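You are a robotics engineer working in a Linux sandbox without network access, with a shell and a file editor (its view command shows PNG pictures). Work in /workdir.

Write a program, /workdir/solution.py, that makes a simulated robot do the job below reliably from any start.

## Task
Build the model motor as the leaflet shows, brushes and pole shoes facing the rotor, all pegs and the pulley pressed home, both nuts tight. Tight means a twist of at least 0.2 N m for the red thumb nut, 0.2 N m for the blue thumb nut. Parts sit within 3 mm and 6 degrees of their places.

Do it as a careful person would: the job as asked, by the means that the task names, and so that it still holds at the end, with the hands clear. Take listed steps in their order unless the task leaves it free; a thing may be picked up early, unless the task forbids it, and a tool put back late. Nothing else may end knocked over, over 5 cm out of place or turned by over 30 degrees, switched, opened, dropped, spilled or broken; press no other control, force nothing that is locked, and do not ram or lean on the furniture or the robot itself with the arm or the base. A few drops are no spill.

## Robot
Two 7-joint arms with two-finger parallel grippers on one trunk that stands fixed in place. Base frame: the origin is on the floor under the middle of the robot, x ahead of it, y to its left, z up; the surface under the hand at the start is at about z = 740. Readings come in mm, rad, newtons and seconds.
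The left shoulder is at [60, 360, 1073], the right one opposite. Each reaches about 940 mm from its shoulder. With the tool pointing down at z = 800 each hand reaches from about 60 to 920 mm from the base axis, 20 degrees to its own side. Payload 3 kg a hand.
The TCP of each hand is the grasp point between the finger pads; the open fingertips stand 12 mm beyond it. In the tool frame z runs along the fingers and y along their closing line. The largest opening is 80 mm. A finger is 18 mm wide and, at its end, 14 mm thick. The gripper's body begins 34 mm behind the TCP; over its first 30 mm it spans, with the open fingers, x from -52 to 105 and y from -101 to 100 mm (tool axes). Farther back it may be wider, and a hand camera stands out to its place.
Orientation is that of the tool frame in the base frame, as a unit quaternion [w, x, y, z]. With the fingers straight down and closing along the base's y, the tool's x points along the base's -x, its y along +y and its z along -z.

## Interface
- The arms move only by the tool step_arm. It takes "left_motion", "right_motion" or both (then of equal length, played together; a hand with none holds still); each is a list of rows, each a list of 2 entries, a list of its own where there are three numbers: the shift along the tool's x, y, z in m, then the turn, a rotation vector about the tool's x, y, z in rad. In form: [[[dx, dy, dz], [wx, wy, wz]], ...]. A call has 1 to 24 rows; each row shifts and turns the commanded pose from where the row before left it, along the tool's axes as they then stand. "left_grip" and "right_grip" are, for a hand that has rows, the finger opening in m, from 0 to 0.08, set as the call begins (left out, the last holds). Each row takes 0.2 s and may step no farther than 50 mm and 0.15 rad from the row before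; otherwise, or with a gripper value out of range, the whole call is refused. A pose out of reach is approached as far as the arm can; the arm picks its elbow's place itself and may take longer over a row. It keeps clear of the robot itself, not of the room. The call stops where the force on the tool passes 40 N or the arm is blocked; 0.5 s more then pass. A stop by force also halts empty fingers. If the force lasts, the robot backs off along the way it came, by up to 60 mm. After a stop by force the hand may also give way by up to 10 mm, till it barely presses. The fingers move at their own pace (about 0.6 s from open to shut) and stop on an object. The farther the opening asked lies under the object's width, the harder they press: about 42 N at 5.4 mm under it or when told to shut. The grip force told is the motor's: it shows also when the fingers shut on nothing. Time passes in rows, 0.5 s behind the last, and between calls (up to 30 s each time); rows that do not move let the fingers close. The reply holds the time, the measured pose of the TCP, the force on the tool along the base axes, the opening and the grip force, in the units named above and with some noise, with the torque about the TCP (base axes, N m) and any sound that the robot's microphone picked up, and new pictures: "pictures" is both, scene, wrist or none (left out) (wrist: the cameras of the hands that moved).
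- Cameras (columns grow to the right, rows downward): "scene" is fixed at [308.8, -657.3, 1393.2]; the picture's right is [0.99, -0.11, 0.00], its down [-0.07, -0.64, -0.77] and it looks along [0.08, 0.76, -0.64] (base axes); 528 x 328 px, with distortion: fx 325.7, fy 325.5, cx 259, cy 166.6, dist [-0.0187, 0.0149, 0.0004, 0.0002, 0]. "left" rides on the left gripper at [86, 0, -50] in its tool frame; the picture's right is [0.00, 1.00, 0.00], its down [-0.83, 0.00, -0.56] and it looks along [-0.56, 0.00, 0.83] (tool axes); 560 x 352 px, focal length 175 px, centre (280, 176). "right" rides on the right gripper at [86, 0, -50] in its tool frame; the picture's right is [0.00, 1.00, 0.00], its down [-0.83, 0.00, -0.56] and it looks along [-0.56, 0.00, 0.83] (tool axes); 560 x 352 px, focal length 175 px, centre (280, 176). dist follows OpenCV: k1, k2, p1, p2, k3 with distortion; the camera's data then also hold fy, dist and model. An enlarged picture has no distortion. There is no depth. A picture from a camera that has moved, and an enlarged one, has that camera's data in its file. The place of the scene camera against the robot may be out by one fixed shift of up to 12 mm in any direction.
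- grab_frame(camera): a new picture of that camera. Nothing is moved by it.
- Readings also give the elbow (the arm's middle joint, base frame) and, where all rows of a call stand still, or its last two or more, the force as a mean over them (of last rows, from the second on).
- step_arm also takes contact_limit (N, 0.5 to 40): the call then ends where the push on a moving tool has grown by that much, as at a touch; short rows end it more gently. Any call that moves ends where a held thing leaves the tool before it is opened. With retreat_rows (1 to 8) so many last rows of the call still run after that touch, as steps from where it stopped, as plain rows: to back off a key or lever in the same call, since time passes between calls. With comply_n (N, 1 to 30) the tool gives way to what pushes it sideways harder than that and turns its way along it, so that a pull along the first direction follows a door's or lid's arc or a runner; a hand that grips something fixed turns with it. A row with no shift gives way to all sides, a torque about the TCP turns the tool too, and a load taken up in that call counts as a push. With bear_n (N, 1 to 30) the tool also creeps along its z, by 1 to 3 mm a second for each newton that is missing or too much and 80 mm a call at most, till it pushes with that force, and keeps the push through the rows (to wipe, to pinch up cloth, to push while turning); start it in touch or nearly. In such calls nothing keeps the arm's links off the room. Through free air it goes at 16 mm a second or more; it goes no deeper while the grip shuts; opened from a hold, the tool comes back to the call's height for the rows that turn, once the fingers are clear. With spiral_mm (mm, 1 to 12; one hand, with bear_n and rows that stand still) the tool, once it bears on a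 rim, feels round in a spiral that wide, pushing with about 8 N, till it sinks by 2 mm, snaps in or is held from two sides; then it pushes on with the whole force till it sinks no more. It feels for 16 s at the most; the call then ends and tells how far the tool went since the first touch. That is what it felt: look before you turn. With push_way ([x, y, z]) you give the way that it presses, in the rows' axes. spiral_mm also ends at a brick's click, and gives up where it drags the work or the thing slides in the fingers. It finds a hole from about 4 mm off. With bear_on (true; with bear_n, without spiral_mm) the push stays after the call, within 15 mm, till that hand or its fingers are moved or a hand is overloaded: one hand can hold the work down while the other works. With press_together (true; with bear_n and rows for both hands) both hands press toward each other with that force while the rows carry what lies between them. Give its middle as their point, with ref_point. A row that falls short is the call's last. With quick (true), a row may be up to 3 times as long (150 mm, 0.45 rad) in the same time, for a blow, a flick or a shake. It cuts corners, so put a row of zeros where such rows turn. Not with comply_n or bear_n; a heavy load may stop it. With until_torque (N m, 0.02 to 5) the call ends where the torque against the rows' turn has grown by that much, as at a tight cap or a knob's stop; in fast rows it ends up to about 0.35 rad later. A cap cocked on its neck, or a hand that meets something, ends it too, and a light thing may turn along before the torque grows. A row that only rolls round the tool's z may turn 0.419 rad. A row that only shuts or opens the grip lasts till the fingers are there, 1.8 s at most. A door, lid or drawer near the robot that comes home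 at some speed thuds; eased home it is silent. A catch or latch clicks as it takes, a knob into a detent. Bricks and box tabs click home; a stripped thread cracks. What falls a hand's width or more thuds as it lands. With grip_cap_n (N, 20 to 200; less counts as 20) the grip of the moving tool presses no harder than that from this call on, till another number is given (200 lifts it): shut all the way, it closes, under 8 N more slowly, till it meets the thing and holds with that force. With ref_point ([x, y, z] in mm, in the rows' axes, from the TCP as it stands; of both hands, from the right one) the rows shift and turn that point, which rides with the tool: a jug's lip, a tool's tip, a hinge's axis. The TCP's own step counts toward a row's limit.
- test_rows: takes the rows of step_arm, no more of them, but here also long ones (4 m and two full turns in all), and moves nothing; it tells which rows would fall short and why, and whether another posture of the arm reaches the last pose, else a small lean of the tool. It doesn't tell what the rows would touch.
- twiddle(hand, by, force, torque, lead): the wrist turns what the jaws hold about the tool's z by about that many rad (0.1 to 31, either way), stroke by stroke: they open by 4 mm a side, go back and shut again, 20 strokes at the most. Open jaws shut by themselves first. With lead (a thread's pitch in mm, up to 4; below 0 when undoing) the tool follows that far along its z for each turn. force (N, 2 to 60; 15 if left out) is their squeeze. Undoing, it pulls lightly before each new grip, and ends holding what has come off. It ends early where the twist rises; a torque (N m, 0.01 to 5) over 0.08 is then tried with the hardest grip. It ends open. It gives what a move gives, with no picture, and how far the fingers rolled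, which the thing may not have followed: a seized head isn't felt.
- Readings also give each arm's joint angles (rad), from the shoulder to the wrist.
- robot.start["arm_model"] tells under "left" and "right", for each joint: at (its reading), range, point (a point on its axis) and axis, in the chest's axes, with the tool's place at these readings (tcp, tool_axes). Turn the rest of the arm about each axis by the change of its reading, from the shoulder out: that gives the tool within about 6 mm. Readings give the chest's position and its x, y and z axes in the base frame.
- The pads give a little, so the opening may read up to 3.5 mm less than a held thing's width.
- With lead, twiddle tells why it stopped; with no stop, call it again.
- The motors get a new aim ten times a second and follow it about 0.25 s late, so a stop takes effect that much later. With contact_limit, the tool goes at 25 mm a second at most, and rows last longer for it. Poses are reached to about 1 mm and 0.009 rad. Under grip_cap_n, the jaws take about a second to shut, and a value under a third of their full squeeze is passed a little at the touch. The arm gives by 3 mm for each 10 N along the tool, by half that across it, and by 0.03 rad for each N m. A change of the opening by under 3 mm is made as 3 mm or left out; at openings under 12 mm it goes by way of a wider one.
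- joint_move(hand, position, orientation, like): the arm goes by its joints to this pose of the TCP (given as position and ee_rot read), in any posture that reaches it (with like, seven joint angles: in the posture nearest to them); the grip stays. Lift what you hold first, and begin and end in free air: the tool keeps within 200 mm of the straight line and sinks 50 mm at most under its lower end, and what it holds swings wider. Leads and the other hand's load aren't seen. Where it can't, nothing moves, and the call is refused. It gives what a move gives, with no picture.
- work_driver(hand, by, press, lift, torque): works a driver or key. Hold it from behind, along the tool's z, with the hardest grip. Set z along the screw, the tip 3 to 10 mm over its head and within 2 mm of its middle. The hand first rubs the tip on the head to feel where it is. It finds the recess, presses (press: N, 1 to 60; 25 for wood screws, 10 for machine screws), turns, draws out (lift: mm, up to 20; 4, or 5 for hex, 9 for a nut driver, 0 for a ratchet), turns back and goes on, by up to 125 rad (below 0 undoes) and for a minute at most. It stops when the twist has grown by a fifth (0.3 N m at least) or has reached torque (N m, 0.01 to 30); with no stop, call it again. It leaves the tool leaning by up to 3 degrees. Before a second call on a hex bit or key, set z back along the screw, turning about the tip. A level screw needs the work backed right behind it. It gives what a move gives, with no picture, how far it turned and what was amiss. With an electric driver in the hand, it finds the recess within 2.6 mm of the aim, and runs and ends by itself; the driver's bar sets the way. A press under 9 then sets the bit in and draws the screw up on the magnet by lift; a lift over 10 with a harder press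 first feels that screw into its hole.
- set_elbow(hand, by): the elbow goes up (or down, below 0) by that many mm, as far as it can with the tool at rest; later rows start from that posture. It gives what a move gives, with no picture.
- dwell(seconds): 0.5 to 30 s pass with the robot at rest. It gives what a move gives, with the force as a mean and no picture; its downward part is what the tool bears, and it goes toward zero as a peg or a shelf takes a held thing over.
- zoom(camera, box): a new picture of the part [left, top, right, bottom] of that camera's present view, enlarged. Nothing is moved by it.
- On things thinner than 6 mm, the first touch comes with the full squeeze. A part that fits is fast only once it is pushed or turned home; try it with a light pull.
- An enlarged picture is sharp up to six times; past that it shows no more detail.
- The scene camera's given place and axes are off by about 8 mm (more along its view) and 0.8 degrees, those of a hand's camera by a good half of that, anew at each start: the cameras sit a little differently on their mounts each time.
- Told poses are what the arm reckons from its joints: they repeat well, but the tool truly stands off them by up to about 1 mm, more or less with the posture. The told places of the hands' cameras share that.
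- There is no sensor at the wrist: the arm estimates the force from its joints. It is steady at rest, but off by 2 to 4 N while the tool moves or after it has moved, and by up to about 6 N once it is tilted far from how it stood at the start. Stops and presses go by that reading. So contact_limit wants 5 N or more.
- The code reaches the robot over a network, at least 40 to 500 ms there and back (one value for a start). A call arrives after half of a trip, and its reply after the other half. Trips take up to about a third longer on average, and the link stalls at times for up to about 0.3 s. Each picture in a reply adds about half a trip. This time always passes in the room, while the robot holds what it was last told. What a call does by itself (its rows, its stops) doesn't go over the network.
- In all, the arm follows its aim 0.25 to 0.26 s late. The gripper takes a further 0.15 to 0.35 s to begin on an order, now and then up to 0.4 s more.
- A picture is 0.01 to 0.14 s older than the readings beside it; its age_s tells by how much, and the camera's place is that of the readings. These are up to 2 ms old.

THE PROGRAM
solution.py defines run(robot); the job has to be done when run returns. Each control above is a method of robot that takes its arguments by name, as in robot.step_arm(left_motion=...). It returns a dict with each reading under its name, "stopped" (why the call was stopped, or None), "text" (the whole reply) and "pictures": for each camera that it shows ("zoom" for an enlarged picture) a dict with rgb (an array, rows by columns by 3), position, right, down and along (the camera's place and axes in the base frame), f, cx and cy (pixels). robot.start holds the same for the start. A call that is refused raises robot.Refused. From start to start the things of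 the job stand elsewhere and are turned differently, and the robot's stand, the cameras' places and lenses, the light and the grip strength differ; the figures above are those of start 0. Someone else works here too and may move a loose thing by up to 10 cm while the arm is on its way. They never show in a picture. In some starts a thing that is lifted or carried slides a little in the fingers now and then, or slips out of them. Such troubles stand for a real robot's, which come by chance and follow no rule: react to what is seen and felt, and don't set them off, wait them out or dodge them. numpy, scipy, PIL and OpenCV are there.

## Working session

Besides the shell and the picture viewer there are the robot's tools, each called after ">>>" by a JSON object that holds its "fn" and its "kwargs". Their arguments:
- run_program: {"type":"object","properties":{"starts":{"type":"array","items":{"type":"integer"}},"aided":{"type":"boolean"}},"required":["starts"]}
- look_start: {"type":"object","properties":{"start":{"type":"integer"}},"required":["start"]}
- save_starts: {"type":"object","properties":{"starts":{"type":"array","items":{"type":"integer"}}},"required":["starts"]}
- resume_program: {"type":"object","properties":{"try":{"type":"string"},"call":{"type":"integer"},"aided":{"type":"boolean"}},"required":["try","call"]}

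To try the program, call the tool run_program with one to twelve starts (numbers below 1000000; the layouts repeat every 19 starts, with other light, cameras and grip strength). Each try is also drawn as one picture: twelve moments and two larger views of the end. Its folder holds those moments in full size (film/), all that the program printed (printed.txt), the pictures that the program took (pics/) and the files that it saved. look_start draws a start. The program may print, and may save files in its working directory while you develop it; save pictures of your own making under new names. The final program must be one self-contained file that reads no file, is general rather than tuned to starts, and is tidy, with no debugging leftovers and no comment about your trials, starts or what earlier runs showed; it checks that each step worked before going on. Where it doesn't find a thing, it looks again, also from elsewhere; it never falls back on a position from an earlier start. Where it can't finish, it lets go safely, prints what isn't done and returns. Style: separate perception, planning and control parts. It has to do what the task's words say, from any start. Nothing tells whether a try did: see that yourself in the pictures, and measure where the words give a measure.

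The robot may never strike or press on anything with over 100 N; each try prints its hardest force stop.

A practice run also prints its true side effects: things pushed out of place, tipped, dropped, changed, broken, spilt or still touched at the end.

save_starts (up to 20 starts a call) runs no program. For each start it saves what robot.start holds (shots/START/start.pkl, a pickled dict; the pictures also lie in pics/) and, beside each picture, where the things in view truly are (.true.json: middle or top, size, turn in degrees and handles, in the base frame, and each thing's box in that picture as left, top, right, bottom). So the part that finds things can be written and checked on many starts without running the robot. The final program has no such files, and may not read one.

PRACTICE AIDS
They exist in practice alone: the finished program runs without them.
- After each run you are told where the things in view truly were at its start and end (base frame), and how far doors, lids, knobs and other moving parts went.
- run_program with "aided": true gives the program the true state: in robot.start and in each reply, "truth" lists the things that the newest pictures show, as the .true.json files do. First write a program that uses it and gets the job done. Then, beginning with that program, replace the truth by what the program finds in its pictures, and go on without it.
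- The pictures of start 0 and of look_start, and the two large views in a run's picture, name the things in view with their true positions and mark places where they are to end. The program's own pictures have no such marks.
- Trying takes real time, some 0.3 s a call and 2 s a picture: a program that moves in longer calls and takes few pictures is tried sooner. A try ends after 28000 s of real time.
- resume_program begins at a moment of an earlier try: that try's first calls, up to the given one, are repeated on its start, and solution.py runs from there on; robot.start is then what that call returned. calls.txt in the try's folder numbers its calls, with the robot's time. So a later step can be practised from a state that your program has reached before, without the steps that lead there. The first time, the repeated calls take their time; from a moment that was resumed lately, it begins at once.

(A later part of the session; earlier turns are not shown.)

```bash
cd /workdir; cat src/e_kinematics.py src/g_arm.py src/h_mover.py
```

```text
# ======================================================================================
# Planning: the arms' reach, and the room that the hands need
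# ======================================================================================

class Kinematics:
    """Forward and inverse kinematics of one arm in the base frame."""

    def __init__(self, model, chest):
        self.zero = np.array(model["at"])
        self.low, self.high = np.array(model["range"]).T
        self.points = carry(chest, model["point"])
        self.axes = unit(model["axis"]) @ chest[:3, :3].T
        self.tool = chest @ frame_from(model["tcp"], *model["tool_axes"][1:])
        self.cross = np.array([np.cross(np.eye(3), axis) for axis in self.axes])
        self.cross_twice = self.cross @ self.cross

    def forward(self, joints):
        """The tool's pose, a point on each joint's axis, and the Jacobian (in m and rad)."""
        angles = (joints - self.zero)[:, None, None]
        turns = np.eye(3) + np.sin(angles) * self.cross + (1 - np.cos(angles)) * self.cross_twice
        rotation, offset = np.eye(3), np.zeros(3)
        points, axes = np.empty((7, 3)), np.empty((7, 3))
        for k in range(7):
            points[k], axes[k] = rotation @ self.points[k] + offset, rotation @ self.axes[k]
            rotation = rotation @ turns[k]
            offset = points[k] - rotation @ self.points[k]
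        tool = pose(offset, rotation) @ self.tool
        return tool, points, np.vstack([np.cross(axes, tool[:3, 3] - points).T / 1000, axes.T])

    def limb(self, joints):
        """Points along the forearm, from the elbow to the wrist."""
        elbow, wrist = self.forward(joints)[1][[3, 5]]
        return np.linspace(elbow, wrist, 6)

    def strain(self, joints):
        """Grows as joints near their ends, the elbow swings out or the arm stretches."""
        room = np.minimum(joints - self.low, self.high - joints)
        near_end = np.maximum(np.array([0.7, 0.6, 0.7, 0.35, 0.7, 0.5, 0.6]) - room, 0)
        return 12 * np.sum(near_end ** 2) + 0.5 * joints[2] ** 2 + 4 * max(1.0 - joints[3], 0) ** 2

    def solve(self, target, seed, relax=False, rounds=40):
        """Joints that reach the target from a seed, or None; relax also lets the elbow find its ease."""
        joints = np.array(seed, float)
        for count in range(rounds):
            tool, _, jacobian = self.forward(joints)
            swing = cv2.Rodrigues(target[:3, :3] @ tool[:3, :3].T)[0][:, 0]
            error = np.r_[(target[:3, 3] - tool[:3, 3]) / 1000, swing]
            step = jacobian.T @ np.linalg.solve(jacobian @ jacobian.T + 1e-4 * np.eye(6), error)
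            slide = 0.0
            if relax and count < rounds - 6:
                free = np.linalg.svd(jacobian)[2][-1]
                before, here, after = (self.strain(joints + step + k * free) for k in (-0.1, 0, 0.1))
                slide = np.clip(0.05 * (before - after) / max(before - 2 * here + after, 0.01), -0.25, 0.25)
                step = step + slide * free
            if np.abs(error).max() < 3e-4 and abs(slide) < 0.02:
                return joints
            joints = np.clip(joints + step / max(np.abs(step).max() / 0.5, 1), self.low + 0.03, self.high - 0.03)
        return None

    def legs(self, start, end):
        """The postures that cut a move by the joints into legs on which the tool keeps near a straight line."""
        path = np.array([self.forward(joints)[0][:3, 3] for joints in np.linspace(start, end, 9)])
        line = np.linspace(path[0], path[-1], 9)
        if np.linalg.norm(path - line, axis=1).max() < 120 and path[:, 2].min() > line[:, 2].min() - 25:
            return [end]
        return self.legs(start, (start + end) / 2) + self.legs((start + end) / 2, end)

    def posture(self, target):
        """The most comfortable elbow-up posture for a pose, or None."""
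        found = []
        for roll, wrist in ((0.0, -0.8), (0.9, -0.8), (-0.9, -0.8)):
            reach = target[:3, 3] - 100 * target[:3, 2] - self.points[0]
            seed = np.array([np.arctan2(reach[1], reach[0]) * np.sign(self.axes[0, 2]), 0.1, 0, 2.1, roll, 0.9, wrist])
            tool = self.forward(seed)[0]
            swing = rotation_of(np.cross(target[:3, 2], tool[:3, 2])) @ target[:3, :3]
            about = np.arctan2(swing[:, 0] @ tool[:3, 1], swing[:, 0] @ tool[:3, 0])
            seed[6] += about * np.sign(self.axes[6] @ self.tool[:3, 2])
            joints = self.solve(target, np.clip(seed, self.low + 0.1, self.high - 0.1), relax=True)
            if joints is not None:
                found.append(joints)
                if self.strain(joints) < 0.5:
                    break
        return min(found, key=self.strain, default=None)


# ======================================================================================
# Control: one arm, its gripper and its camera
# ======================================================================================

STILL = [[0.0, 0.0, 0.0], [0.0, 0.0, 0.0]]


class Trouble(Exception):
    """Something did not go as planned; the step in hand is to be tried afresh."""


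class Displaced(Trouble):
    """The motor has to be looked for again."""


@dataclass
class Load:
    """A part in the jaws, the grasp as last measured, and the width at which they closed on it."""
    part: Part
    grasp: Grasp
    width: float
    in_doubt: bool = False


class Arm:
    """Moves one arm and keeps its latest readings."""

    def __init__(self, robot, side):
        self.robot, self.side = robot, side
        chest = pose(robot.start["chest position"], np.array(robot.start["chest axes"]).T)
        self.kinematics = Kinematics(robot.start["arm_model"][side], chest)
        self.picture_size = np.array(robot.start["pictures"][side]["rgb"].shape[1::-1], float)
        self.focal = robot.start["pictures"][side]["f"]
        self.mount = NOMINAL_MOUNT
        self.other = None
        self.load = None
        self.settled = False
        self.read(robot.start)
        self.aim = self.tool

    def read(self, reply):
        w, x, y, z = reply[f"{self.side}_ee_rot"]
        self.tool = pose(reply[f"{self.side}_position"], Rotation.from_quat([x, y, z, w]).as_matrix())
        self.joints = np.array(reply[f"{self.side}_joint angles"])
        self.force = np.array(reply[f"{self.side}_contact_force"])
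        self.moment = np.array(reply[f"{self.side}_moment"])
        self.width = reply[f"{self.side}_gripper_width"]
        if self.load:
            self.load.part.frame = self.tool @ inverse(self.load.grasp.tool)

    def call(self, control, **arguments):
        try:
            reply = getattr(self.robot, control)(**arguments)
        except self.robot.Refused as refusal:
            raise Trouble(f"the {self.side} arm refused a move: {refusal}") from None
        for arm in (self, self.other):
            arm.read(reply)
        self.settled = control == "dwell"
        if reply["stopped"]:
            self.aim = self.tool
        return reply

    def check_grip(self):
        if self.load and self.width < min(self.load.width - 5, 6):
            part, self.load = self.load.part, None
            part.forget()
            raise Trouble(f"the {part.name} has slipped out of the {self.side} hand")

    def settle(self):
        """Comes to rest in free air; further moves are reckoned from where the tool then is."""
        if not self.settled:
            self.call("dwell", seconds=0.5)
            self.aim = self.tool
            self.check_grip()

    def play(self, rows, opening=None, **options):
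        """Plays rows in as many calls as they need, up to the first stop."""
        if opening is not None:
            options[f"{self.side}_grip"] = float(np.clip(opening, 0, 80)) / 1000
        for first in range(0, len(rows), 24):
            reply = self.call("step_arm", **{f"{self.side}_motion": rows[first:first + 24]}, **options)
            if reply["stopped"]:
                break
        return reply

    def glide(self, *targets, stride=40.0, opening=None, **options):
        """Straight moves through the targets, stride mm a row. Returns the reply."""
        rows, here, passed = [], self.aim, [self.aim]
        for target in targets:
            distance, angle = gap(here, target)
            count = int(max(distance / stride, np.radians(angle) / 0.13)) + 1
            path = [between(here, target, k / count) for k in range(count + 1)]
            for a, b in zip(path, path[1:]):
                step = inverse(a) @ b
                rows.append([(step[:3, 3] / 1000).tolist(), vector_of(step[:3, :3]).tolist()])
            passed += [between(here, target, share) for share in np.linspace(0, 1, int(distance * 4) + 2)
                       if "contact_limit" in options]
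            here = target
        self.aim = here
        reply = self.play(rows, opening, **options)
        if reply["stopped"] and "row's line" in reply["stopped"]:
            self.aim = min(passed, key=lambda place: gap(place, self.tool)[0])
        elif "bear_n" in options:
            self.aim = self.tool
        self.check_grip()
        return reply

    def bear(self, way, force, rows=3, **options):
        """Presses along a direction of the base frame for some still rows."""
        reply = self.play([STILL] * rows, bear_n=force, push_way=(way @ self.tool[:3, :3]).tolist(), **options)
        self.aim = self.tool
        self.check_grip()
        return reply

    def swing(self, target, joints):
        """A move by the joints, through free air."""
        x, y, z, w = Rotation.from_matrix(target[:3, :3]).as_quat()
        reply = self.call("joint_move", hand=self.side, position=target[:3, 3].tolist(),
                          orientation=[w, x, y, z], like=[float(q) for q in joints])
        self.aim = self.tool if reply["stopped"] else target
        self.check_grip()
        return reply

    def set_opening(self, opening, **options):
        return self.play([STILL], opening, **options)

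    def enlarge(self, box_):
        self.settle()
        return self.robot.zoom(camera=self.side, box=[float(v) for v in box_])["pictures"]["zoom"]

    def viewpoint(self, picture):
        """The tool's pose, the camera's mount and what hides things, for a picture just taken."""
        axes = Rotation.from_matrix(np.column_stack([picture["right"], picture["down"], picture["along"]]))
        tool = pose(self.tool[:3, 3], axes.as_matrix() @ NOMINAL_MOUNT[:3, :3].T)
        hiders = [(hand_shape(round(self.width), False), tool), (hand_shape(round(self.other.width)), self.other.tool)]
        return tool, self.mount, hiders

    def picture(self, box_):
        """An enlarged picture of a part of the camera's view, as a View."""
        picture = self.enlarge(box_)
        return View(picture, *self.viewpoint(picture))

    def panorama(self):
        """Four enlarged pictures, brought to one exposure and joined."""
        self.settle()
        wide = self.robot.grab_frame(camera=self.side)["pictures"][self.side]["rgb"]
        pictures, tiles = [], []
        for corner in ((0.5, 0), (1.5, 0), (0.5, 1), (1.5, 1)):
            box_ = np.array([corner, np.add(corner, 1)]) * self.picture_size / 3
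            (left, top), (right, bottom) = np.rint(box_).astype(int)
            pictures.append(self.enlarge(box_.ravel()))
            gain = wide[top:bottom, left:right].mean() / pictures[-1]["rgb"].mean()
            tiles.append(np.clip(pictures[-1]["rgb"] * gain, 0, 255).astype(np.uint8))
        whole = {**pictures[0], "rgb": np.vstack([np.hstack(tiles[:2]), np.hstack(tiles[2:])])}
        return Panorama(whole, white_of(wide), *self.viewpoint(whole))

    def picture_of(self, points, margin=6.0):
        """The closest picture that takes in the points with margin mm around them."""
        seen = carry(inverse(self.tool @ self.mount), points)
        depth = np.maximum(seen[:, 2:], 20.0)
        pixels, slack = seen[:, :2] / depth * self.focal + self.picture_size / 2, margin * self.focal / depth
        low, high = (pixels - slack).min(axis=0), (pixels + slack).max(axis=0)
        size = self.picture_size * np.clip(((high - low) / self.picture_size).max(), 1 / 6, 1)
        corner = np.clip((low + high - size) / 2, 0, self.picture_size - size)
        return self.picture([*corner, *(corner + size)])


# ======================================================================================
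# Control: moving both arms about the table
# ======================================================================================

DOWN = turn("y", 180)
SIGN = {"left": 1, "right": -1}


class Mover:
    """Takes either arm from place to place, over the things on the table and past the other arm."""

    def __init__(self, robot, scene):
        self.scene = scene
        left, right = Arm(robot, "left"), Arm(robot, "right")
        left.other, right.other = right, left
        self.arms = {"left": left, "right": right}
        self.planner = Planner(scene, {side: arm.kinematics for side, arm in self.arms.items()})

    def surroundings(self, arm):
        """Points on all that the arm's hand and its load must keep off."""
        things = self.scene.things(arm.load and arm.load.part)
        other_hand = carry(arm.other.tool, hand_shape(round(arm.other.width)).cloud)
        return np.vstack([other_hand] + [thing.cloud[::3] for thing in things])

    def route(self, arm, target, joints=None):
        """The planner's way to a pose, or None. joints is a posture near the one wanted."""
        goal = arm.kinematics.solve(target, joints) if joints is not None else None
        if goal is None:
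            goal = arm.kinematics.posture(target)
        if goal is None:
            return None
        load = (arm.load.part, arm.load.grasp) if arm.load else ()
        return self.planner.way(arm.side, arm.joints, target, goal, self.planner.boxes(arm.width, *load),
                                self.surroundings(arm))

    def travel(self, arm, target, joints=None, opening=None):
        """Brings the tool to a pose: up, across and down."""
        way = self.route(arm, target, joints)
        if way is None:
            raise Trouble(f"the {arm.side} arm has no free way")
        rise, above, joints = way
        if rise:
            self.expect_free(arm, arm.glide(shift(z=rise) @ arm.aim, stride=25))
        for posture in arm.kinematics.legs(arm.joints, joints)[:-1]:
            self.expect_free(arm, arm.swing(arm.kinematics.forward(posture)[0], posture))
        self.expect_free(arm, arm.swing(above, joints))
        if opening is not None or gap(above, target)[0] > 1:
            self.expect_free(arm, arm.glide(target, stride=20, opening=opening))

    def visit(self, arm, targets):
        """Goes to the first of the poses that lies in free air and can be reached. False if there is none."""
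        for target in targets:
            if self.planner.in_free_air(target, self.planner.boxes(arm.width), self.surroundings(arm)) \
                    and self.route(arm, target):
                self.travel(arm, target)
                return True
        return False

    @staticmethod
    def expect_free(arm, reply):
        if reply["stopped"]:
            arm.settle()
            raise Trouble(f"the {arm.side} arm was stopped on its way")

    def park(self, arm):
        """Takes an arm to its own side, out of the other's way."""
        if SIGN[arm.side] * arm.tool[1, 3] > 600 and not arm.load and arm.tool[2, 3] > TABLE + 220:
            return
        if arm.load:
            self.travel(arm, pose((450, SIGN[arm.side] * 380, TABLE + 150), arm.tool[:3, :3]), arm.joints)
        else:
            self.travel(arm, shift(450, SIGN[arm.side] * 640, TABLE + 270) @ DOWN)

    def take_turn(self, side):
        """The arm of that side, with the other one parked."""
        self.park(self.arms[side].other)
        return self.arms[side]

    def free_arm(self, point):
        """The arm that is to look at a point: an empty one, and of those the nearer."""
        return self.take_turn(min(self.arms, key=lambda side: (bool(self.arms[side].load), -SIGN[side] * point[1])))
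```

```bash
cd /workdir; cat src/i_lookout.py src/k_job.py
```

```text
# ======================================================================================
# Perception with the arms: surveys of the table and close looks
# ======================================================================================

SURVEY_HEIGHT = TABLE + 380
SURVEY_SPOTS = [(660, 480), (430, 480), (430, 160), (660, 160)]
BASE_AREA = ((300, 750), (-400, 400))
LEAFLET_AREA = ((520, 950), (-400, 400))
DOUBTFUL = 0.3


def area_around(point, reach):
    return (point[0] - reach, point[0] + reach), (point[1] - reach, point[1] + reach)


def looking_at(point, distance, yaw, tilt=0.0):
    """The tool pose whose camera has a point in the middle of its picture."""
    attitude = turn("z", yaw) @ turn("y", tilt) @ DOWN
    camera = attitude @ NOMINAL_MOUNT
    return pose(point - distance * camera[:3, 2] - camera[:3, 3]) @ attitude


def looking_down_from(eye):
    """The tool pose for a wide view of the table under a point."""
    attitude = turn("y", 21) @ DOWN
    return pose(eye - carry(attitude, NOMINAL_MOUNT[:3, 3])) @ attitude


class Lookout:
    """Keeps the scene true to what the hand cameras show."""

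    def __init__(self, scene, mover):
        self.scene, self.mover, self.planner = scene, mover, mover.planner
        self.rounds = 0

    def panoramas_from(self, arm, eyes):
        """Wide views from those of the points that the arm gets to, if need be drawn in towards its shoulder."""
        views = []
        for eye in eyes:
            inward = unit((arm.kinematics.points[0] - eye) * (1, 1, 0))
            if self.mover.visit(arm, [looking_down_from(eye + step * inward) for step in (0, 40, 80, 130, -50)]):
                views.append(arm.panorama())
        return views

    def panoramas(self):
        """Views of the whole table, as (arm, view); every round takes them from other places."""
        offset = np.array([(0, 0, 0), (-35, -70, -30), (25, 60, 0), (-60, 30, -50)][self.rounds % 4])
        self.rounds += 1
        taken = []
        for side in ("left", "right"):
            arm = self.mover.take_turn(side)
            eyes = [offset + (x, SIGN[side] * y, SURVEY_HEIGHT) for x, y in SURVEY_SPOTS]
            taken += [(arm, view) for view in self.panoramas_from(arm, eyes)]
        return taken

    def first_survey(self):
        """Finds the leaflet and the base, measures the cameras on the base, and finds everything else."""
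        scene, mistaken = self.scene, []
        for _ in range(3):
            taken = self.panoramas()
            views = [view for _, view in taken]
            self.find_leaflet(views)
            belief, frame = max((find(scene.base, [view], BASE_AREA, scene.bodies() + mistaken) for view in views), key=first)
            if belief < 0.15:
                continue
            scene.base.frame = frame
            if not self.calibrate(self.mover.arms["left"], taken):
                mistaken = [] if mistaken else [scene.base.body]
            elif self.calibrate(self.mover.arms["right"], taken):
                self.find_leaflet(views)
                return self.search(views, self.job_area())
            scene.base.frame = None
        raise Trouble("the base was not found")

    def job_area(self):
        x, y, _ = self.scene.base.middle if self.scene.base.frame is not None else self.scene.base.last_seen
        return (x - 290, x + 280), (y - 520, y + 520)

    def find_leaflet(self, views):
        foot = Thing("leaflet", leaflet_foot_shape(), [(Z, 5.2)], [np.eye(4)])
        foot.headings = (-40, 40)
        belief, frame = find(foot, views, LEAFLET_AREA, [])
        self.scene.fixtures = [Thing("leaflet", leaflet_shape(), [], [], frame)] if belief > 0.1 else []

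    def calibrate(self, arm, taken):
        """Measures how the camera sits on the hand from several views of the base. True if they agree."""
        base = self.scene.base
        self.mover.take_turn(arm.side)
        views = []
        for yaw, tilt, distance in ((0, 0, 330), (0, 34, 220), (-90, 0, 180), (0, 0, 150), (45, 0, 180)):
            if self.mover.visit(arm, [looking_at(base.frame[:3, 3], distance, SIGN[arm.side] * yaw * (1 + share) / 2,
                                                 share * tilt) for share in (1, 0.7, 0.4, 0)]):
                half = arm.picture_size / 2 / min(6, distance / 75)
                views.append(arm.picture([*(arm.picture_size / 2 - half), *(arm.picture_size / 2 + half)]))
        if len(views) < 3:
            return False
        wide = [view for by, view in taken if by is arm]
        support, mount, frame = max((fit_mount(base.shape, views, views_onto(base.middle, wide), base.frame @ other, arm.mount)
                                     for other in BASE_LOOK_ALIKES), key=first)
        if support < 0.3:
            return False
        arm.mount, base.frame = mount, frame
        for view in wide:
            view.camera = view.tool @ mount
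        return True

    def held(self):
        return [arm.load.part for arm in self.mover.arms.values() if arm.load]

    def search(self, views, area):
        """Looks for the things whose places are not known, the large ones first; unsure finds get a closer look."""
        scene = self.scene
        if scene.base.frame is None:
            self.search_motor(views, area)
        parts = sorted((part for part in scene.parts if not part.mounted), key=lambda part: -part.shape.radius)
        missing = [thing for thing in scene.holders + parts if thing.frame is None]
        for thing in missing:
            belief, frame = find(thing, views, area, scene.bodies())
            if belief > SURE:
                self.accept(thing, frame)
        for thing in [thing for thing in missing if thing.frame is None]:
            mistaken = []
            while thing.frame is None and len(mistaken) < 2:
                belief, frame = find(thing, views, area, scene.bodies() + mistaken)
                if belief < DOUBTFUL:
                    break
                mistaken.append((thing.shape, frame))
                frame = self.confirm(thing, frame) if belief < SURE else frame
                if frame is not None:
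                    self.accept(thing, frame)

    def confirm(self, thing, frame):
        """Looks at a supposed find from two sides; gives its better pose, or None if it is not there."""
        shape, others, views = thing.shape, self.scene.bodies(), []
        middle = carry(frame, shape.middle)
        arm = self.mover.free_arm(middle)
        for yaw in (-35, 35):
            if self.mover.visit(arm, [looking_at(middle, distance + shape.radius, yaw * share, tilt)
                                      for distance in (150, 210) for share in (1, 0.5) for tilt in (15, 0)]):
                views.append(arm.picture_of(carry(frame, shape.corners), 15))
        if not views:
            return None
        frame = fit_pose(shape, views, frame, (3, 3, 3, 5, 5, 5), (4, 3, 2, 1.2, 0.8), others)
        sound = edge_support(shape, views, frame, others)[0] > 0.45 and overlap(shape, frame, others) < 4
        return frame if sound else None

    def search_motor(self, views, area):
        scene = self.scene
        belief, frame = find(scene.motor(), views, area, [thing.body for thing in scene.things(*scene.mounted())])
        if belief > DOUBTFUL:
            scene.base.frame = frame
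            for part in scene.mounted():
                part.frame = scene.seat_of(part)

    def accept(self, thing, frame):
        """Notes a find; the rotor and the pulley come on rests of their own."""
        thing.frame = frame
        rests = {"rotor": rotor_rest_shape, "pulley": pulley_rest_shape}
        if thing.name in rests and thing.corners[:, 2].min() > TABLE + 2.5 and abs(frame[2, 0]) < 0.2:
            name = f"{thing.name} rest"
            others = [fixture for fixture in self.scene.fixtures if fixture.name != name]
            level = frame_from(frame[:3, 3], np.cross(UP, frame[:3, 0]), UP)
            self.scene.fixtures = others + [Thing(name, rests[thing.name](), [], [], level)]

    def review(self, views):
        """Refits what the views show well, and forgets the places of things that have gone from there."""
        scene = self.scene
        for thing in [scene.motor(), *scene.holders, *scene.loose(*self.held())]:
            is_motor = thing.name == "motor"
            seeing = views_onto(thing.middle, views) if thing.frame is not None else []
            others = scene.bodies(*([scene.base, *scene.mounted()] if is_motor else [thing]))
            if not seeing or edge_support(thing.shape, seeing, thing.frame, others)[1] < 1.5 * min(thing.shape.radius, 50):
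                continue
            spread = (2, 2, 0.2, 0.2, 0.2, 2) if thing.lies_at_rest() else (2, 2, 2, 3, 3, 3)
            frame = fit_pose(thing.shape, seeing, thing.frame, spread, (3, 2, 1.2), others)
            if edge_support(thing.shape, seeing, frame, others, 1.2)[0] < 0.4:
                (scene.forget_motor if is_motor else thing.forget)()
            elif is_motor:
                scene.move_base(frame)
            else:
                thing.frame = frame

    def look_around(self, point):
        """Takes a fresh look at the surroundings of a point."""
        arm = self.mover.free_arm(point)
        x, y = np.clip(point[0], 400, 640), SIGN[arm.side] * max(SIGN[arm.side] * point[1], -130)
        views = self.panoramas_from(arm, [np.array([x + dx, y + dy, SURVEY_HEIGHT - 40])
                                          for dx, dy in ((-25, 90), (25, -90))])
        if not views:
            return
        self.review(views)
        self.search(views, area_around(point, 200))

    def look_everywhere(self):
        views = [view for _, view in self.panoramas()]
        self.review(views)
        self.search(views, self.job_area())

    def locate(self, thing):
        """Makes sure that the places of a thing and of the motor are known."""
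        both = thing, self.scene.base
        for sought in both:
            if sought.frame is None and sought.last_seen is not None:
                self.look_around(sought.last_seen)
            if sought.frame is None:
                self.look_everywhere()
        for sought in both:
            if sought.frame is None:
                raise Trouble(f"the {sought.name} was not found")

    def close_look(self, arm, part, views, spread=None):
        """Adds a close picture of a part to the views and refits it. True if the part is where it was thought."""
        views.append(arm.picture_of(part.corners))
        if spread is None:
            spread = (2, 2, 0.4, 0.5, 0.5, 3) if part.lies_at_rest() else (2, 2, 2, 4, 4, 4)
        others = self.scene.bodies(part)
        frame = fit_pose(part.shape, views, part.frame, spread, others=others)
        if edge_support(part.shape, views[-1:], frame, others)[0] < DOUBTFUL:
            return False
        part.frame = frame
        return True

    def check_load(self, arm):
        """Measures how a part sits in the jaws. True if that is not as it was thought."""
        load, part = arm.load, arm.load.part
        in_tool = inverse(load.grasp.tool)
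        pivot = carry(in_tool, load.grasp.contact)
        others = self.scene.bodies(part)

        def fitted(play, start=(0, 0, 0)):
            return fit_in_jaws(part.shape, view, others, in_tool, pivot, play, start)

        view = arm.picture_of(part.corners, 5)
        (support, found), (freely, slid) = fitted((0.3, 0.7)), fitted((3, 6))
        if max(support, freely) < 0.5:
            view = arm.picture_of(part.corners, 25)
            (support, found), (freely, slid) = fitted((0.3, 0.7)), fitted((3, 6))
            for angles in ((0, -10, 10, -20, 20), range(30, 340, 15)):
                starts = itertools.product((-6, 0, 6), (-6, 0, 6, 12), angles if max(support, freely) < 0.5 else ())
                freely, slid = max([(freely, slid)] + [fitted((3, 6), start) for start in starts], key=first)
        load.in_doubt = max(support, freely) < 0.33
        distance, angle = gap(pose(-pivot) @ slid @ inverse(found) @ pose(pivot), np.eye(4))
        has_slid = freely > 1.15 * support + 0.02 and (distance > 1.2 or angle > 1.5)
        in_tool = slid if has_slid else found
        reversed_ = part.name == "pulley" and not bore_is_as_thought(view, view.tool @ in_tool)
        tool = inverse(in_tool @ turn("z", 180 * reversed_))
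        if not load.in_doubt:
            load.grasp = Grasp(tool, load.grasp.width, carry(tool, pivot), load.grasp.cost)
            part.frame = arm.tool @ inverse(tool)
        return has_slid or reversed_ or load.in_doubt

    def refit_motor(self, views):
        """Fits the motor to close views; more widely, and to the last alone, if it has been shoved. True if it fits."""
        scene = self.scene
        motor, others = scene.motor(), scene.bodies(scene.base, *scene.mounted())

        def fitted(some, start, spread, reaches):
            level = frame_from((*start[:2, 3], TABLE + BASE_HEIGHT), start[:3, 1] * (1, 1, 0), UP)
            frame = fit_pose(motor.shape, some, level, spread, reaches, others)
            return edge_support(motor.shape, views[-1:], frame, others)[0], frame

        support, frame = fitted(views, motor.frame, (1.5, 1.5, 0.4, 0.1, 0.1, 0.5), (2.5, 2, 1.2, 0.8, 0.6))
        if support < 0.5:
            shoved = max((fitted(views[-1:], motor.frame @ shift(*offset), (4, 4, 0.4, 0.1, 0.1, 2), (4, 3, 2, 1.2, 0.8))
                          for offset in ((0, 0), (-5, 0), (5, 0), (-10, 0), (0, -5), (0, 5))), key=first)
            support, frame = shoved if shoved[0] > support + 0.1 else (support, frame)
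        if support > DOUBTFUL:
            scene.move_base(frame)
        return support > DOUBTFUL

    def check_motor(self, arm, part, views):
        """Adds a picture of a part's seat to the views and refits the motor. True if it is about where it was thought."""
        seat = carry(self.scene.seat_of(part), part.shape.corners)
        views.append(arm.picture_of(seat[seat[:, 2] < seat[:, 2].min() + 35], 40))
        return self.refit_motor(views)

    def measure_seating(self, arm, part):
        """How far a part that was let go stands proud of its seat, or None if it is not there."""
        scene = self.scene
        view = arm.picture_of(part.corners, 16)
        if not self.refit_motor([view]):
            return None
        seat, others = scene.seat_of(part), scene.bodies(part)

        def standing(out):
            return seat @ pose(-out * part.way)

        def fitted(out):
            def in_camera(values, _):
                return inverse(view.camera) @ standing(out + values[0]) @ pose(values[1:])

            values = align(part.shape, [view], in_camera, (2, 0.15, 0.15, 0.15), (2, 1.2, 0.8, 0.6), others)
            frame = standing(out + values[0]) @ pose(values[1:])
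            return edge_support(part.shape, [view], frame, others)[0], out + values[0]

        support, proud = max(fitted(out) for out in np.arange(0, part.travel + 2, 2.5))
        if support < DOUBTFUL:
            return None
        part.frame = standing(proud)
        return proud

    def check_seating(self, arm, part):
        """As measure_seating, but looks again from elsewhere before it gives None."""
        proud = self.measure_seating(arm, part)
        if proud is None:
            self.look_around(self.scene.base.middle)
            self.locate(self.scene.base)
        for yaw in (0, 80, -80, 160):
            middle = carry(self.scene.seat_of(part), part.shape.middle)
            if proud is None and self.mover.visit(arm := self.mover.free_arm(middle), [
                    looking_at(middle, distance + part.shape.radius, yaw) for distance in (150, 190)]):
                proud = self.measure_seating(arm, part)
        return proud


# ======================================================================================
# The job
# ======================================================================================

ATTEMPTS = 8
HOME = 1.5


class Job:
    """Mounts the parts in the order of the leaflet."""

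    def __init__(self, robot):
        self.scene = Scene()
        self.mover = Mover(robot, self.scene)
        self.planner = self.mover.planner
        self.lookout = Lookout(self.scene, self.mover)
        self.fitter = Fitter(self.scene, self.mover, self.lookout)

    def loaded_arm(self):
        return next((arm for arm in self.mover.arms.values() if arm.load), None)

    def put_aside(self, part):
        """Lays a part elsewhere or, if no hand can take it where it lies, does something about that."""
        blocker = self.planner.blocker(part, False)
        stop = None if blocker else self.planner.lifting(part)
        drag = None if blocker or stop else self.planner.dragging(part)
        if stop:
            self.fitter.lay_down(self.fitter.pick(part, stop))
        elif drag:
            self.fitter.drag(part, *drag)
        else:
            other = blocker or self.planner.hindrance(part)
            stop = other and self.planner.lifting(other)
            if stop is None:
                raise Trouble(f"no hand can take the {part.name}")
            self.fitter.lay_down(self.fitter.pick(other, stop))

    def get_ready(self, part=None):
        """Empties the hands of anything but the part, and makes sure of the base's place."""
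        self.lookout.locate(self.scene.base)
        arm = self.loaded_arm()
        if arm and arm.load.part is not part:
            self.fitter.lay_down(arm)

    def clear_ground(self):
        """Moves the parts that the growing motor would shut in."""
        for part in self.scene.parts:
            for _ in range(4):
                try:
                    self.get_ready()
                    if part.last_seen is not None:
                        self.lookout.locate(part)
                    if part.frame is None or not self.planner.gets_shut_in(part):
                        break
                    self.put_aside(part)
                except Trouble as trouble:
                    print(trouble)

    def fetch(self, part):
        """Clears the way for a part and picks it up."""
        for _ in range(5):
            self.lookout.locate(part)
            blocker = self.planner.blocker(part)
            stop = None if blocker else self.planner.picking(part)
            if stop:
                return self.fitter.pick(part, stop)
            self.put_aside(blocker or self.planner.hindrance(part) or part)
        raise Trouble(f"the way for the {part.name} is not clear")

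    def deliver(self, arm):
        """Brings a held part home, by way of the other hand if need be."""
        part = arm.load.part
        for _ in range(7):
            if arm.load.in_doubt:
                break
            stop = self.planner.placing(part, arm.side, arm.load.grasp)
            stops = None if stop else self.planner.handover(part, arm.side, arm.load.grasp)
            if stop:
                if self.fitter.bring_home(arm, stop):
                    return arm
            elif stops:
                arm = self.fitter.hand_over(arm, *stops)
            else:
                break
        self.fitter.lay_down(arm)
        raise Trouble(f"the {part.name} has to be taken afresh")

    def attempt(self, part):
        """One go at a part from whatever state it is in. True if it is home."""
        self.get_ready(part)
        arm = self.loaded_arm()
        if arm is None:
            self.lookout.locate(part)
        if arm is None and self.scene.standing_out(part) is not None:
            arm = self.fitter.finish_again(part)
        else:
            arm = self.deliver(arm or self.fetch(part))
        proud = self.lookout.check_seating(arm, part)
        if proud is None and self.scene.standing_out(part) is not None:
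            part.forget()
        if proud is None:
            raise Trouble(f"the {part.name} is not on its seat")
        return proud < HOME and (part.tight or part.fit != "screwed")

    def mount(self, part):
        for _ in range(ATTEMPTS):
            try:
                part.mounted = self.attempt(part)
            except Displaced as trouble:
                print(trouble)
                self.scene.forget_motor()
            except Trouble as trouble:
                print(trouble)
            if part.mounted:
                return True
        return False

    def wind_up(self):
        """Leaves nothing in the hands, and takes them clear of the work."""
        for arm in self.mover.arms.values():
            for step in (self.fitter.lay_down, self.fitter.set_down):
                with contextlib.suppress(Trouble):
                    if arm.load:
                        step(arm)
        for arm in self.mover.arms.values():
            with contextlib.suppress(Trouble):
                self.mover.park(arm)

    def run(self):
        try:
            self.lookout.first_survey()
            self.clear_ground()
            for part in self.scene.parts:
                if not part.mounted and not self.mount(part):
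                    break
        except Trouble as trouble:
            print(trouble)
        self.wind_up()
        left_over = [part.name for part in self.scene.parts if not part.mounted]
        print("not done: " + ", ".join(left_over) if left_over else "the motor is built")


def run(robot):
    Job(robot).run()
```

```bash
cd /workdir; sed -n 1,300p src/f_planner.py
```

```text
BODY_MARGIN = 4.0
LIMB_RADIUS = 70.0
JAW_PLAY = 8.0
LEAST_ROOM = 0.8


@functools.lru_cache(maxsize=None)
def hand_boxes(opening):
    """Middles and half sizes of the hand's boxes; the six of the fingers come first."""
    ranges = np.vstack([finger_boxes(opening), np.add(HAND_BODY, (-BODY_MARGIN, BODY_MARGIN) * 3)]).reshape(-1, 3, 2)
    return ranges.mean(axis=2), np.diff(ranges, axis=2)[..., 0] / 2


def room_for(boxes, tool, points, enough=8.0):
    """The least distance from boxes in the tool's frame to the points, up to enough."""
    middles, halves = boxes
    local = (points - tool[:3, 3]) @ tool[:3, :3]
    local = local[local[:, 2] < (middles + halves)[:, 2].max() + enough]
    local = local[np.all(np.abs(local[:, :2]) < (np.abs(middles) + halves)[:, :2].max(axis=0) + enough, axis=1)]
    outside = np.maximum(np.abs(local[:, None] - middles) - halves, 0)
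    return np.sqrt(np.einsum("nbd,nbd->nb", outside, outside).min(initial=enough ** 2))


def room_along(boxes, tools, points):
    room = np.inf
    for tool in tools:
        room = min(room, room_for(boxes, tool, points))
        if room < LEAST_ROOM:
            break
    return room


def lowest_points(boxes, tool):
    middles, halves = boxes
    return tool[2, 3] + middles @ tool[2, :3] - halves @ np.abs(tool[2, :3])


def clears_table(tool, opening):
    heights = lowest_points(hand_boxes(opening), tool) - TABLE
    return heights[:6].min() > 0 and heights[6:].min() > 12


def hands_apart(one, others):
    """How far apart at least the two hands are, for one grasp and several others on the same part."""
    (middles, halves), relative = hand_boxes(one.opening), inverse(one.tool) @ np.array([g.tool for g in others])
    other_middles, other_halves = np.array([hand_boxes(g.opening) for g in others]).transpose(1, 0, 2, 3)
    rotations = relative[:, :3, :3]
    offsets = (other_middles @ rotations.transpose(0, 2, 1) + relative[:, None, :3, 3])[:, None] - middles[:, None]
    along_one = np.abs(offsets) - halves[:, None] - (other_halves @ np.abs(rotations).transpose(0, 2, 1))[:, None]
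    along_other = np.abs(offsets @ rotations[:, None]) - other_halves[:, None] - (halves @ np.abs(rotations))[:, :, None]
    return np.maximum(along_one, along_other).max(axis=3).min(axis=(1, 2))


def tilt_of(tool):
    return np.degrees(np.arccos(np.clip(-tool[2, 2], -1, 1)))


def cramp(room):
    """The cost of having little room."""
    return 3.0 * max(1 - room / 6, 0) ** 2


@dataclass(eq=False)
class Grasp:
    """The tool's pose in a part's frame. Grasps of one family differ only by a twin of the part."""
    tool: np.ndarray
    width: float
    contact: np.ndarray
    cost: float = 0.0
    family: int = -1

    @property
    def opening(self):
        return round(self.width + JAW_PLAY)

    def moved(self, before=np.eye(4), back=0.0):
        return Grasp(before @ self.tool @ shift(z=-back), self.width, carry(before, self.contact), self.cost, self.family)


@functools.lru_cache(maxsize=None)
def grasps_of(part):
    """One grasp of each family: the pads lie well on the part, and the rest of the hand keeps off it."""
    pad = np.array([(x, 0, z) for x in (-7, -3.5, 0, 3.5, 7) for z in (-5, -0.5, 4, 7.2, 10.5)])
    shape, grasps = part.shape, []
    for point, axis, width in part.pinches:
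        square = frame_from(point, axis, X if abs(axis[2]) > 0.9 else Z)
        for degrees, back in itertools.product(range(0, 360, 15), (0, 3.5, 7, 10.5)):
            tool = square @ turn("y", degrees) @ shift(z=-back)
            touching = np.all([shape.depth(carry(tool, pad + side * (width / 2 - 1.8) * Y)) < 0 for side in (-1, 1)], axis=0)
            if touching.sum() < 4 or pad[touching, 2].min() > 5:
                continue
            contact = pad[touching].mean(axis=0)
            cost = 2 * max(1 - touching.sum() / 16, 0) + np.linalg.norm(contact - (0, 0, 3)) / 10
            for flipped in (tool, tool @ turn("z", 180)):
                if room_along(hand_boxes(width + 3), (flipped, flipped @ shift(z=-15)), shape.cloud[::2]) > LEAST_ROOM:
                    grasps.append(Grasp(flipped, width, carry(tool, contact), cost, len(grasps)))
    return grasps


class Scene:
    """Where everything is believed to be. A thing whose place is not known has no frame."""

    def __init__(self):
        self.base = Thing("base", base_shape(), [(Z, 0)], [np.eye(4)])
        self.holders = [Thing("parts holder", holder_shape(), [(Z, 0)], HALF_TURN) for _ in range(2)]
        self.parts = motor_parts()
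        self.fixtures = []
        self.motor_shapes = {}

    def things(self, *without):
        things = [self.base, *self.holders, *self.fixtures, *self.parts]
        return [thing for thing in things if thing.frame is not None and thing not in without]

    def bodies(self, *without):
        return [thing.body for thing in self.things(*without)]

    def cloud(self, near, reach, *without):
        """Points on the things that come within reach of a place."""
        points = np.vstack([np.empty((0, 3))] + [thing.cloud for thing in self.things(*without)
                                                 if np.linalg.norm(thing.middle - near) < reach + thing.shape.radius])
        return points[(points[:, 2] > TABLE + 1) & (np.linalg.norm(points - near, axis=1) < reach)]

    def loose(self, *without):
        return [part for part in self.parts if not part.mounted and part.frame is not None and part not in without]

    def mounted(self):
        return [part for part in self.parts if part.mounted]

    def seat_of(self, part):
        return self.base.frame @ part.seat

    def motor(self):
        """The base with what is on it so far, as one thing; the edges of parts with play do not count."""
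        parts = tuple(self.mounted())
        if parts not in self.motor_shapes:
            self.motor_shapes[parts] = joined([(self.base.shape, np.eye(4), True)]
                                              + [(part.shape, part.seat, part.sits_firmly) for part in parts])
        return Thing("motor", self.motor_shapes[parts], self.base.rests, self.base.twins, self.base.frame)

    def standing_out(self, part):
        """How far a part that has entered its seat still stands out of it; None if it is elsewhere."""
        for twin in part.twins if part.frame is not None else ():
            off = inverse(self.seat_of(part)) @ part.frame @ twin
            out = -off[:3, 3] @ part.way
            if -3 < out < part.travel + 2 and gap(off, pose(-out * part.way))[0] < 3.5 and gap(off, np.eye(4))[1] < 13:
                return out
        return None

    @contextlib.contextmanager
    def supposing(self, frames):
        """Puts things at other places (or nowhere) for the while."""
        before = {thing: thing.frame for thing in frames}
        try:
            for thing, frame in frames.items():
                thing.frame = frame
            yield
        finally:
            for thing, frame in before.items():
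                thing.frame = frame

    def forget_motor(self):
        for thing in [self.base, *self.mounted()]:
            thing.forget()

    def move_base(self, frame):
        change = frame @ inverse(self.base.frame)
        for thing in [self.base, *self.mounted()]:
            thing.frame = change @ thing.frame


@dataclass
class Stop:
    """A grasp of one arm on a part at one place."""
    side: str
    grasp: Grasp
    frame: np.ndarray
    joints: np.ndarray
    cost: float

    @property
    def tool(self):
        return self.frame @ self.grasp.tool


def cheapest(candidates, complete, patience=25):
    """The best completion of (cost so far, ...) candidates; complete gives (added cost, result) or None."""
    best_cost, best = np.inf, None
    for count, (cost, *rest) in enumerate(sorted(candidates, key=first)):
        if cost > best_cost - 0.1 or count > (patience if best is not None else 8 * patience):
            break
        done = complete(*rest)
        if done is not None and cost + done[0] < best_cost:
            best_cost, best = cost + done[0], done[1]
    return best_cost, best


class Planner:
    """Chooses grasps, handovers, free spots and safe ways for the arms."""

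    HANDOVER_COST = 4.0

    def __init__(self, scene, kinematics):
        self.scene, self.kinematics = scene, kinematics
        self.postures = {}
        self.ground = np.empty((0, 2))

    @staticmethod
    def other(side):
        return "left" if side == "right" else "right"

    def limb_is_clear(self, side, joints):
        limb = self.kinematics[side].limb(joints)
        return limb[:, 2].min() > TABLE + 60 + LIMB_RADIUS and all(
            thing.shape.depth(carry(inverse(thing.frame), limb)).min() > LIMB_RADIUS
            for thing in self.scene.fixtures if thing.corners[:, 2].max() > TABLE + 60)

    def posture(self, side, tool):
        """(strain, joints) of a sound posture that also lets the hand draw back and up, or None."""
        key = side, *np.round(tool[:3, 3] / 2), *np.round(tool[:3, :3].ravel(), 2)
        if key not in self.postures:
            kinematics, self.postures[key] = self.kinematics[side], None
            joints = kinematics.posture(tool) if np.linalg.norm(tool[:3, 3] - kinematics.points[0]) < 950 else None
            if joints is not None and self.limb_is_clear(side, joints):
                drawn = [kinematics.solve(away, joints) for away in (tool @ shift(z=-85), shift(z=75) @ tool)]
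                if all(posture is not None for posture in drawn):
                    self.postures[key] = max(kinematics.strain(joints), 0.7 * max(map(kinematics.strain, drawn))), joints
        return self.postures[key]

    def stop(self, side, grasp, frame):
        posture = self.posture(side, frame @ grasp.tool)
        return None if posture is None or posture[0] > 6 else Stop(side, grasp, frame, posture[1], posture[0])

    def pick_options(self, part, *without):
        """(cost, grasp, frame) for the ways of taking a part from where it lies."""
        options = []
        for twin, grasp in itertools.product(part.twins, grasps_of(part)):
            tool = part.frame @ twin @ grasp.tool
            if tilt_of(tool) < 46 and clears_table(tool, grasp.opening):
                lever = np.linalg.norm((part.frame @ twin)[:2, :3] @ (grasp.contact - part.shape.skin_points.mean(axis=0)))
                options.append((grasp.cost + (tilt_of(tool) / 25) ** 2 + lever / 20, grasp.moved(twin)))
        cloud = self.scene.cloud(part.middle, 250, part, *without)
        roomy, counts = [], collections.Counter()
        for cost, grasp in sorted(options, key=first):
            if counts[grasp.width] < 130:
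                room = room_along(hand_boxes(grasp.opening), [part.frame @ grasp.tool @ shift(z=-back)
                                                              for back in (0, 14, 35, 60, 85)], cloud)
                if room > LEAST_ROOM:
                    roomy.append((cost + cramp(room), grasp, part.frame))
                    counts[grasp.width] += 1
        return roomy

    def bracing(self):
        """The Stop at which a hand holds the far post against the push on the pulley."""
        post = self.scene.parts[0]
        side = "left" if self.scene.base.frame[1, 0] < 0 else "right"
        grasp = Grasp(frame_from((0, 0, 41), Y, -Z), 48, np.array([0.0, 0.0, 37.0]))
        return self.stop(side, grasp, self.scene.seat_of(post))

    def may_place(self, part, side):
        return not part.goes_on_sideways or side != self.bracing().side

    def around_seat(self, part, *without):
        """Points on what the hand must keep off while it brings a part home."""
        cloud = self.scene.cloud(self.scene.seat_of(part)[:3, 3], 250, part, *without)
        if part.goes_on_sideways:
            cloud = np.vstack([cloud, carry(self.bracing().tool, hand_shape(56).cloud)])
        return cloud

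    def placing_cost(self, part, grasp, seat, cloud, limit=36):
        """What it costs to bring a part home with this grasp, or None if the hand does not fit."""
        tool = seat @ grasp.tool
        if tilt_of(tool) > (limit / 4 if part.fit == "screwed" else limit) or not clears_table(tool, grasp.opening):
            return None
        on_the_way = (tool, pose(-part.travel * seat[:3, :3] @ part.way) @ tool, tool @ shift(z=-15))
        room = room_along(hand_boxes(grasp.opening), on_the_way, cloud)
        if room < LEAST_ROOM:
            return None
        lever = np.linalg.norm(np.cross(grasp.contact - part.shape.skin_points.mean(axis=0), part.way))
        eye = carry(inverse(self.scene.base.frame) @ tool, NOMINAL_MOUNT[:3, 3])
        unseen = part.seat[2, 3] == 0 and eye[1] * np.sign(part.seat[1, 3]) < 0
        return 1.5 * grasp.cost + (tilt_of(tool) / 18) ** 2 + lever / 10 + cramp(room) + 2 * unseen

    def place_options(self, part, *without):
        """(cost, grasp, seat) for the ways of bringing a part home."""
        seat, cloud = self.scene.seat_of(part), self.around_seat(part, *without)
        options = [(self.placing_cost(part, grasp.moved(twin), seat, cloud), grasp.moved(twin), seat)
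                   for twin, grasp in itertools.product(part.twins, grasps_of(part))
                   if (seat @ twin @ grasp.tool)[2, 2] < -0.8]
        return [option for option in options if option[0] is not None]

    def placing(self, part, side, grasp):
        """The best Stop at which an arm brings the part home as it holds it, or None."""
        if not self.may_place(part, side):
            return None
        seat, cloud = self.scene.seat_of(part), self.around_seat(part)
        costs = [(self.placing_cost(part, grasp.moved(twin), seat, cloud, 48), twin) for twin in part.twins]

        def complete(twin):
```

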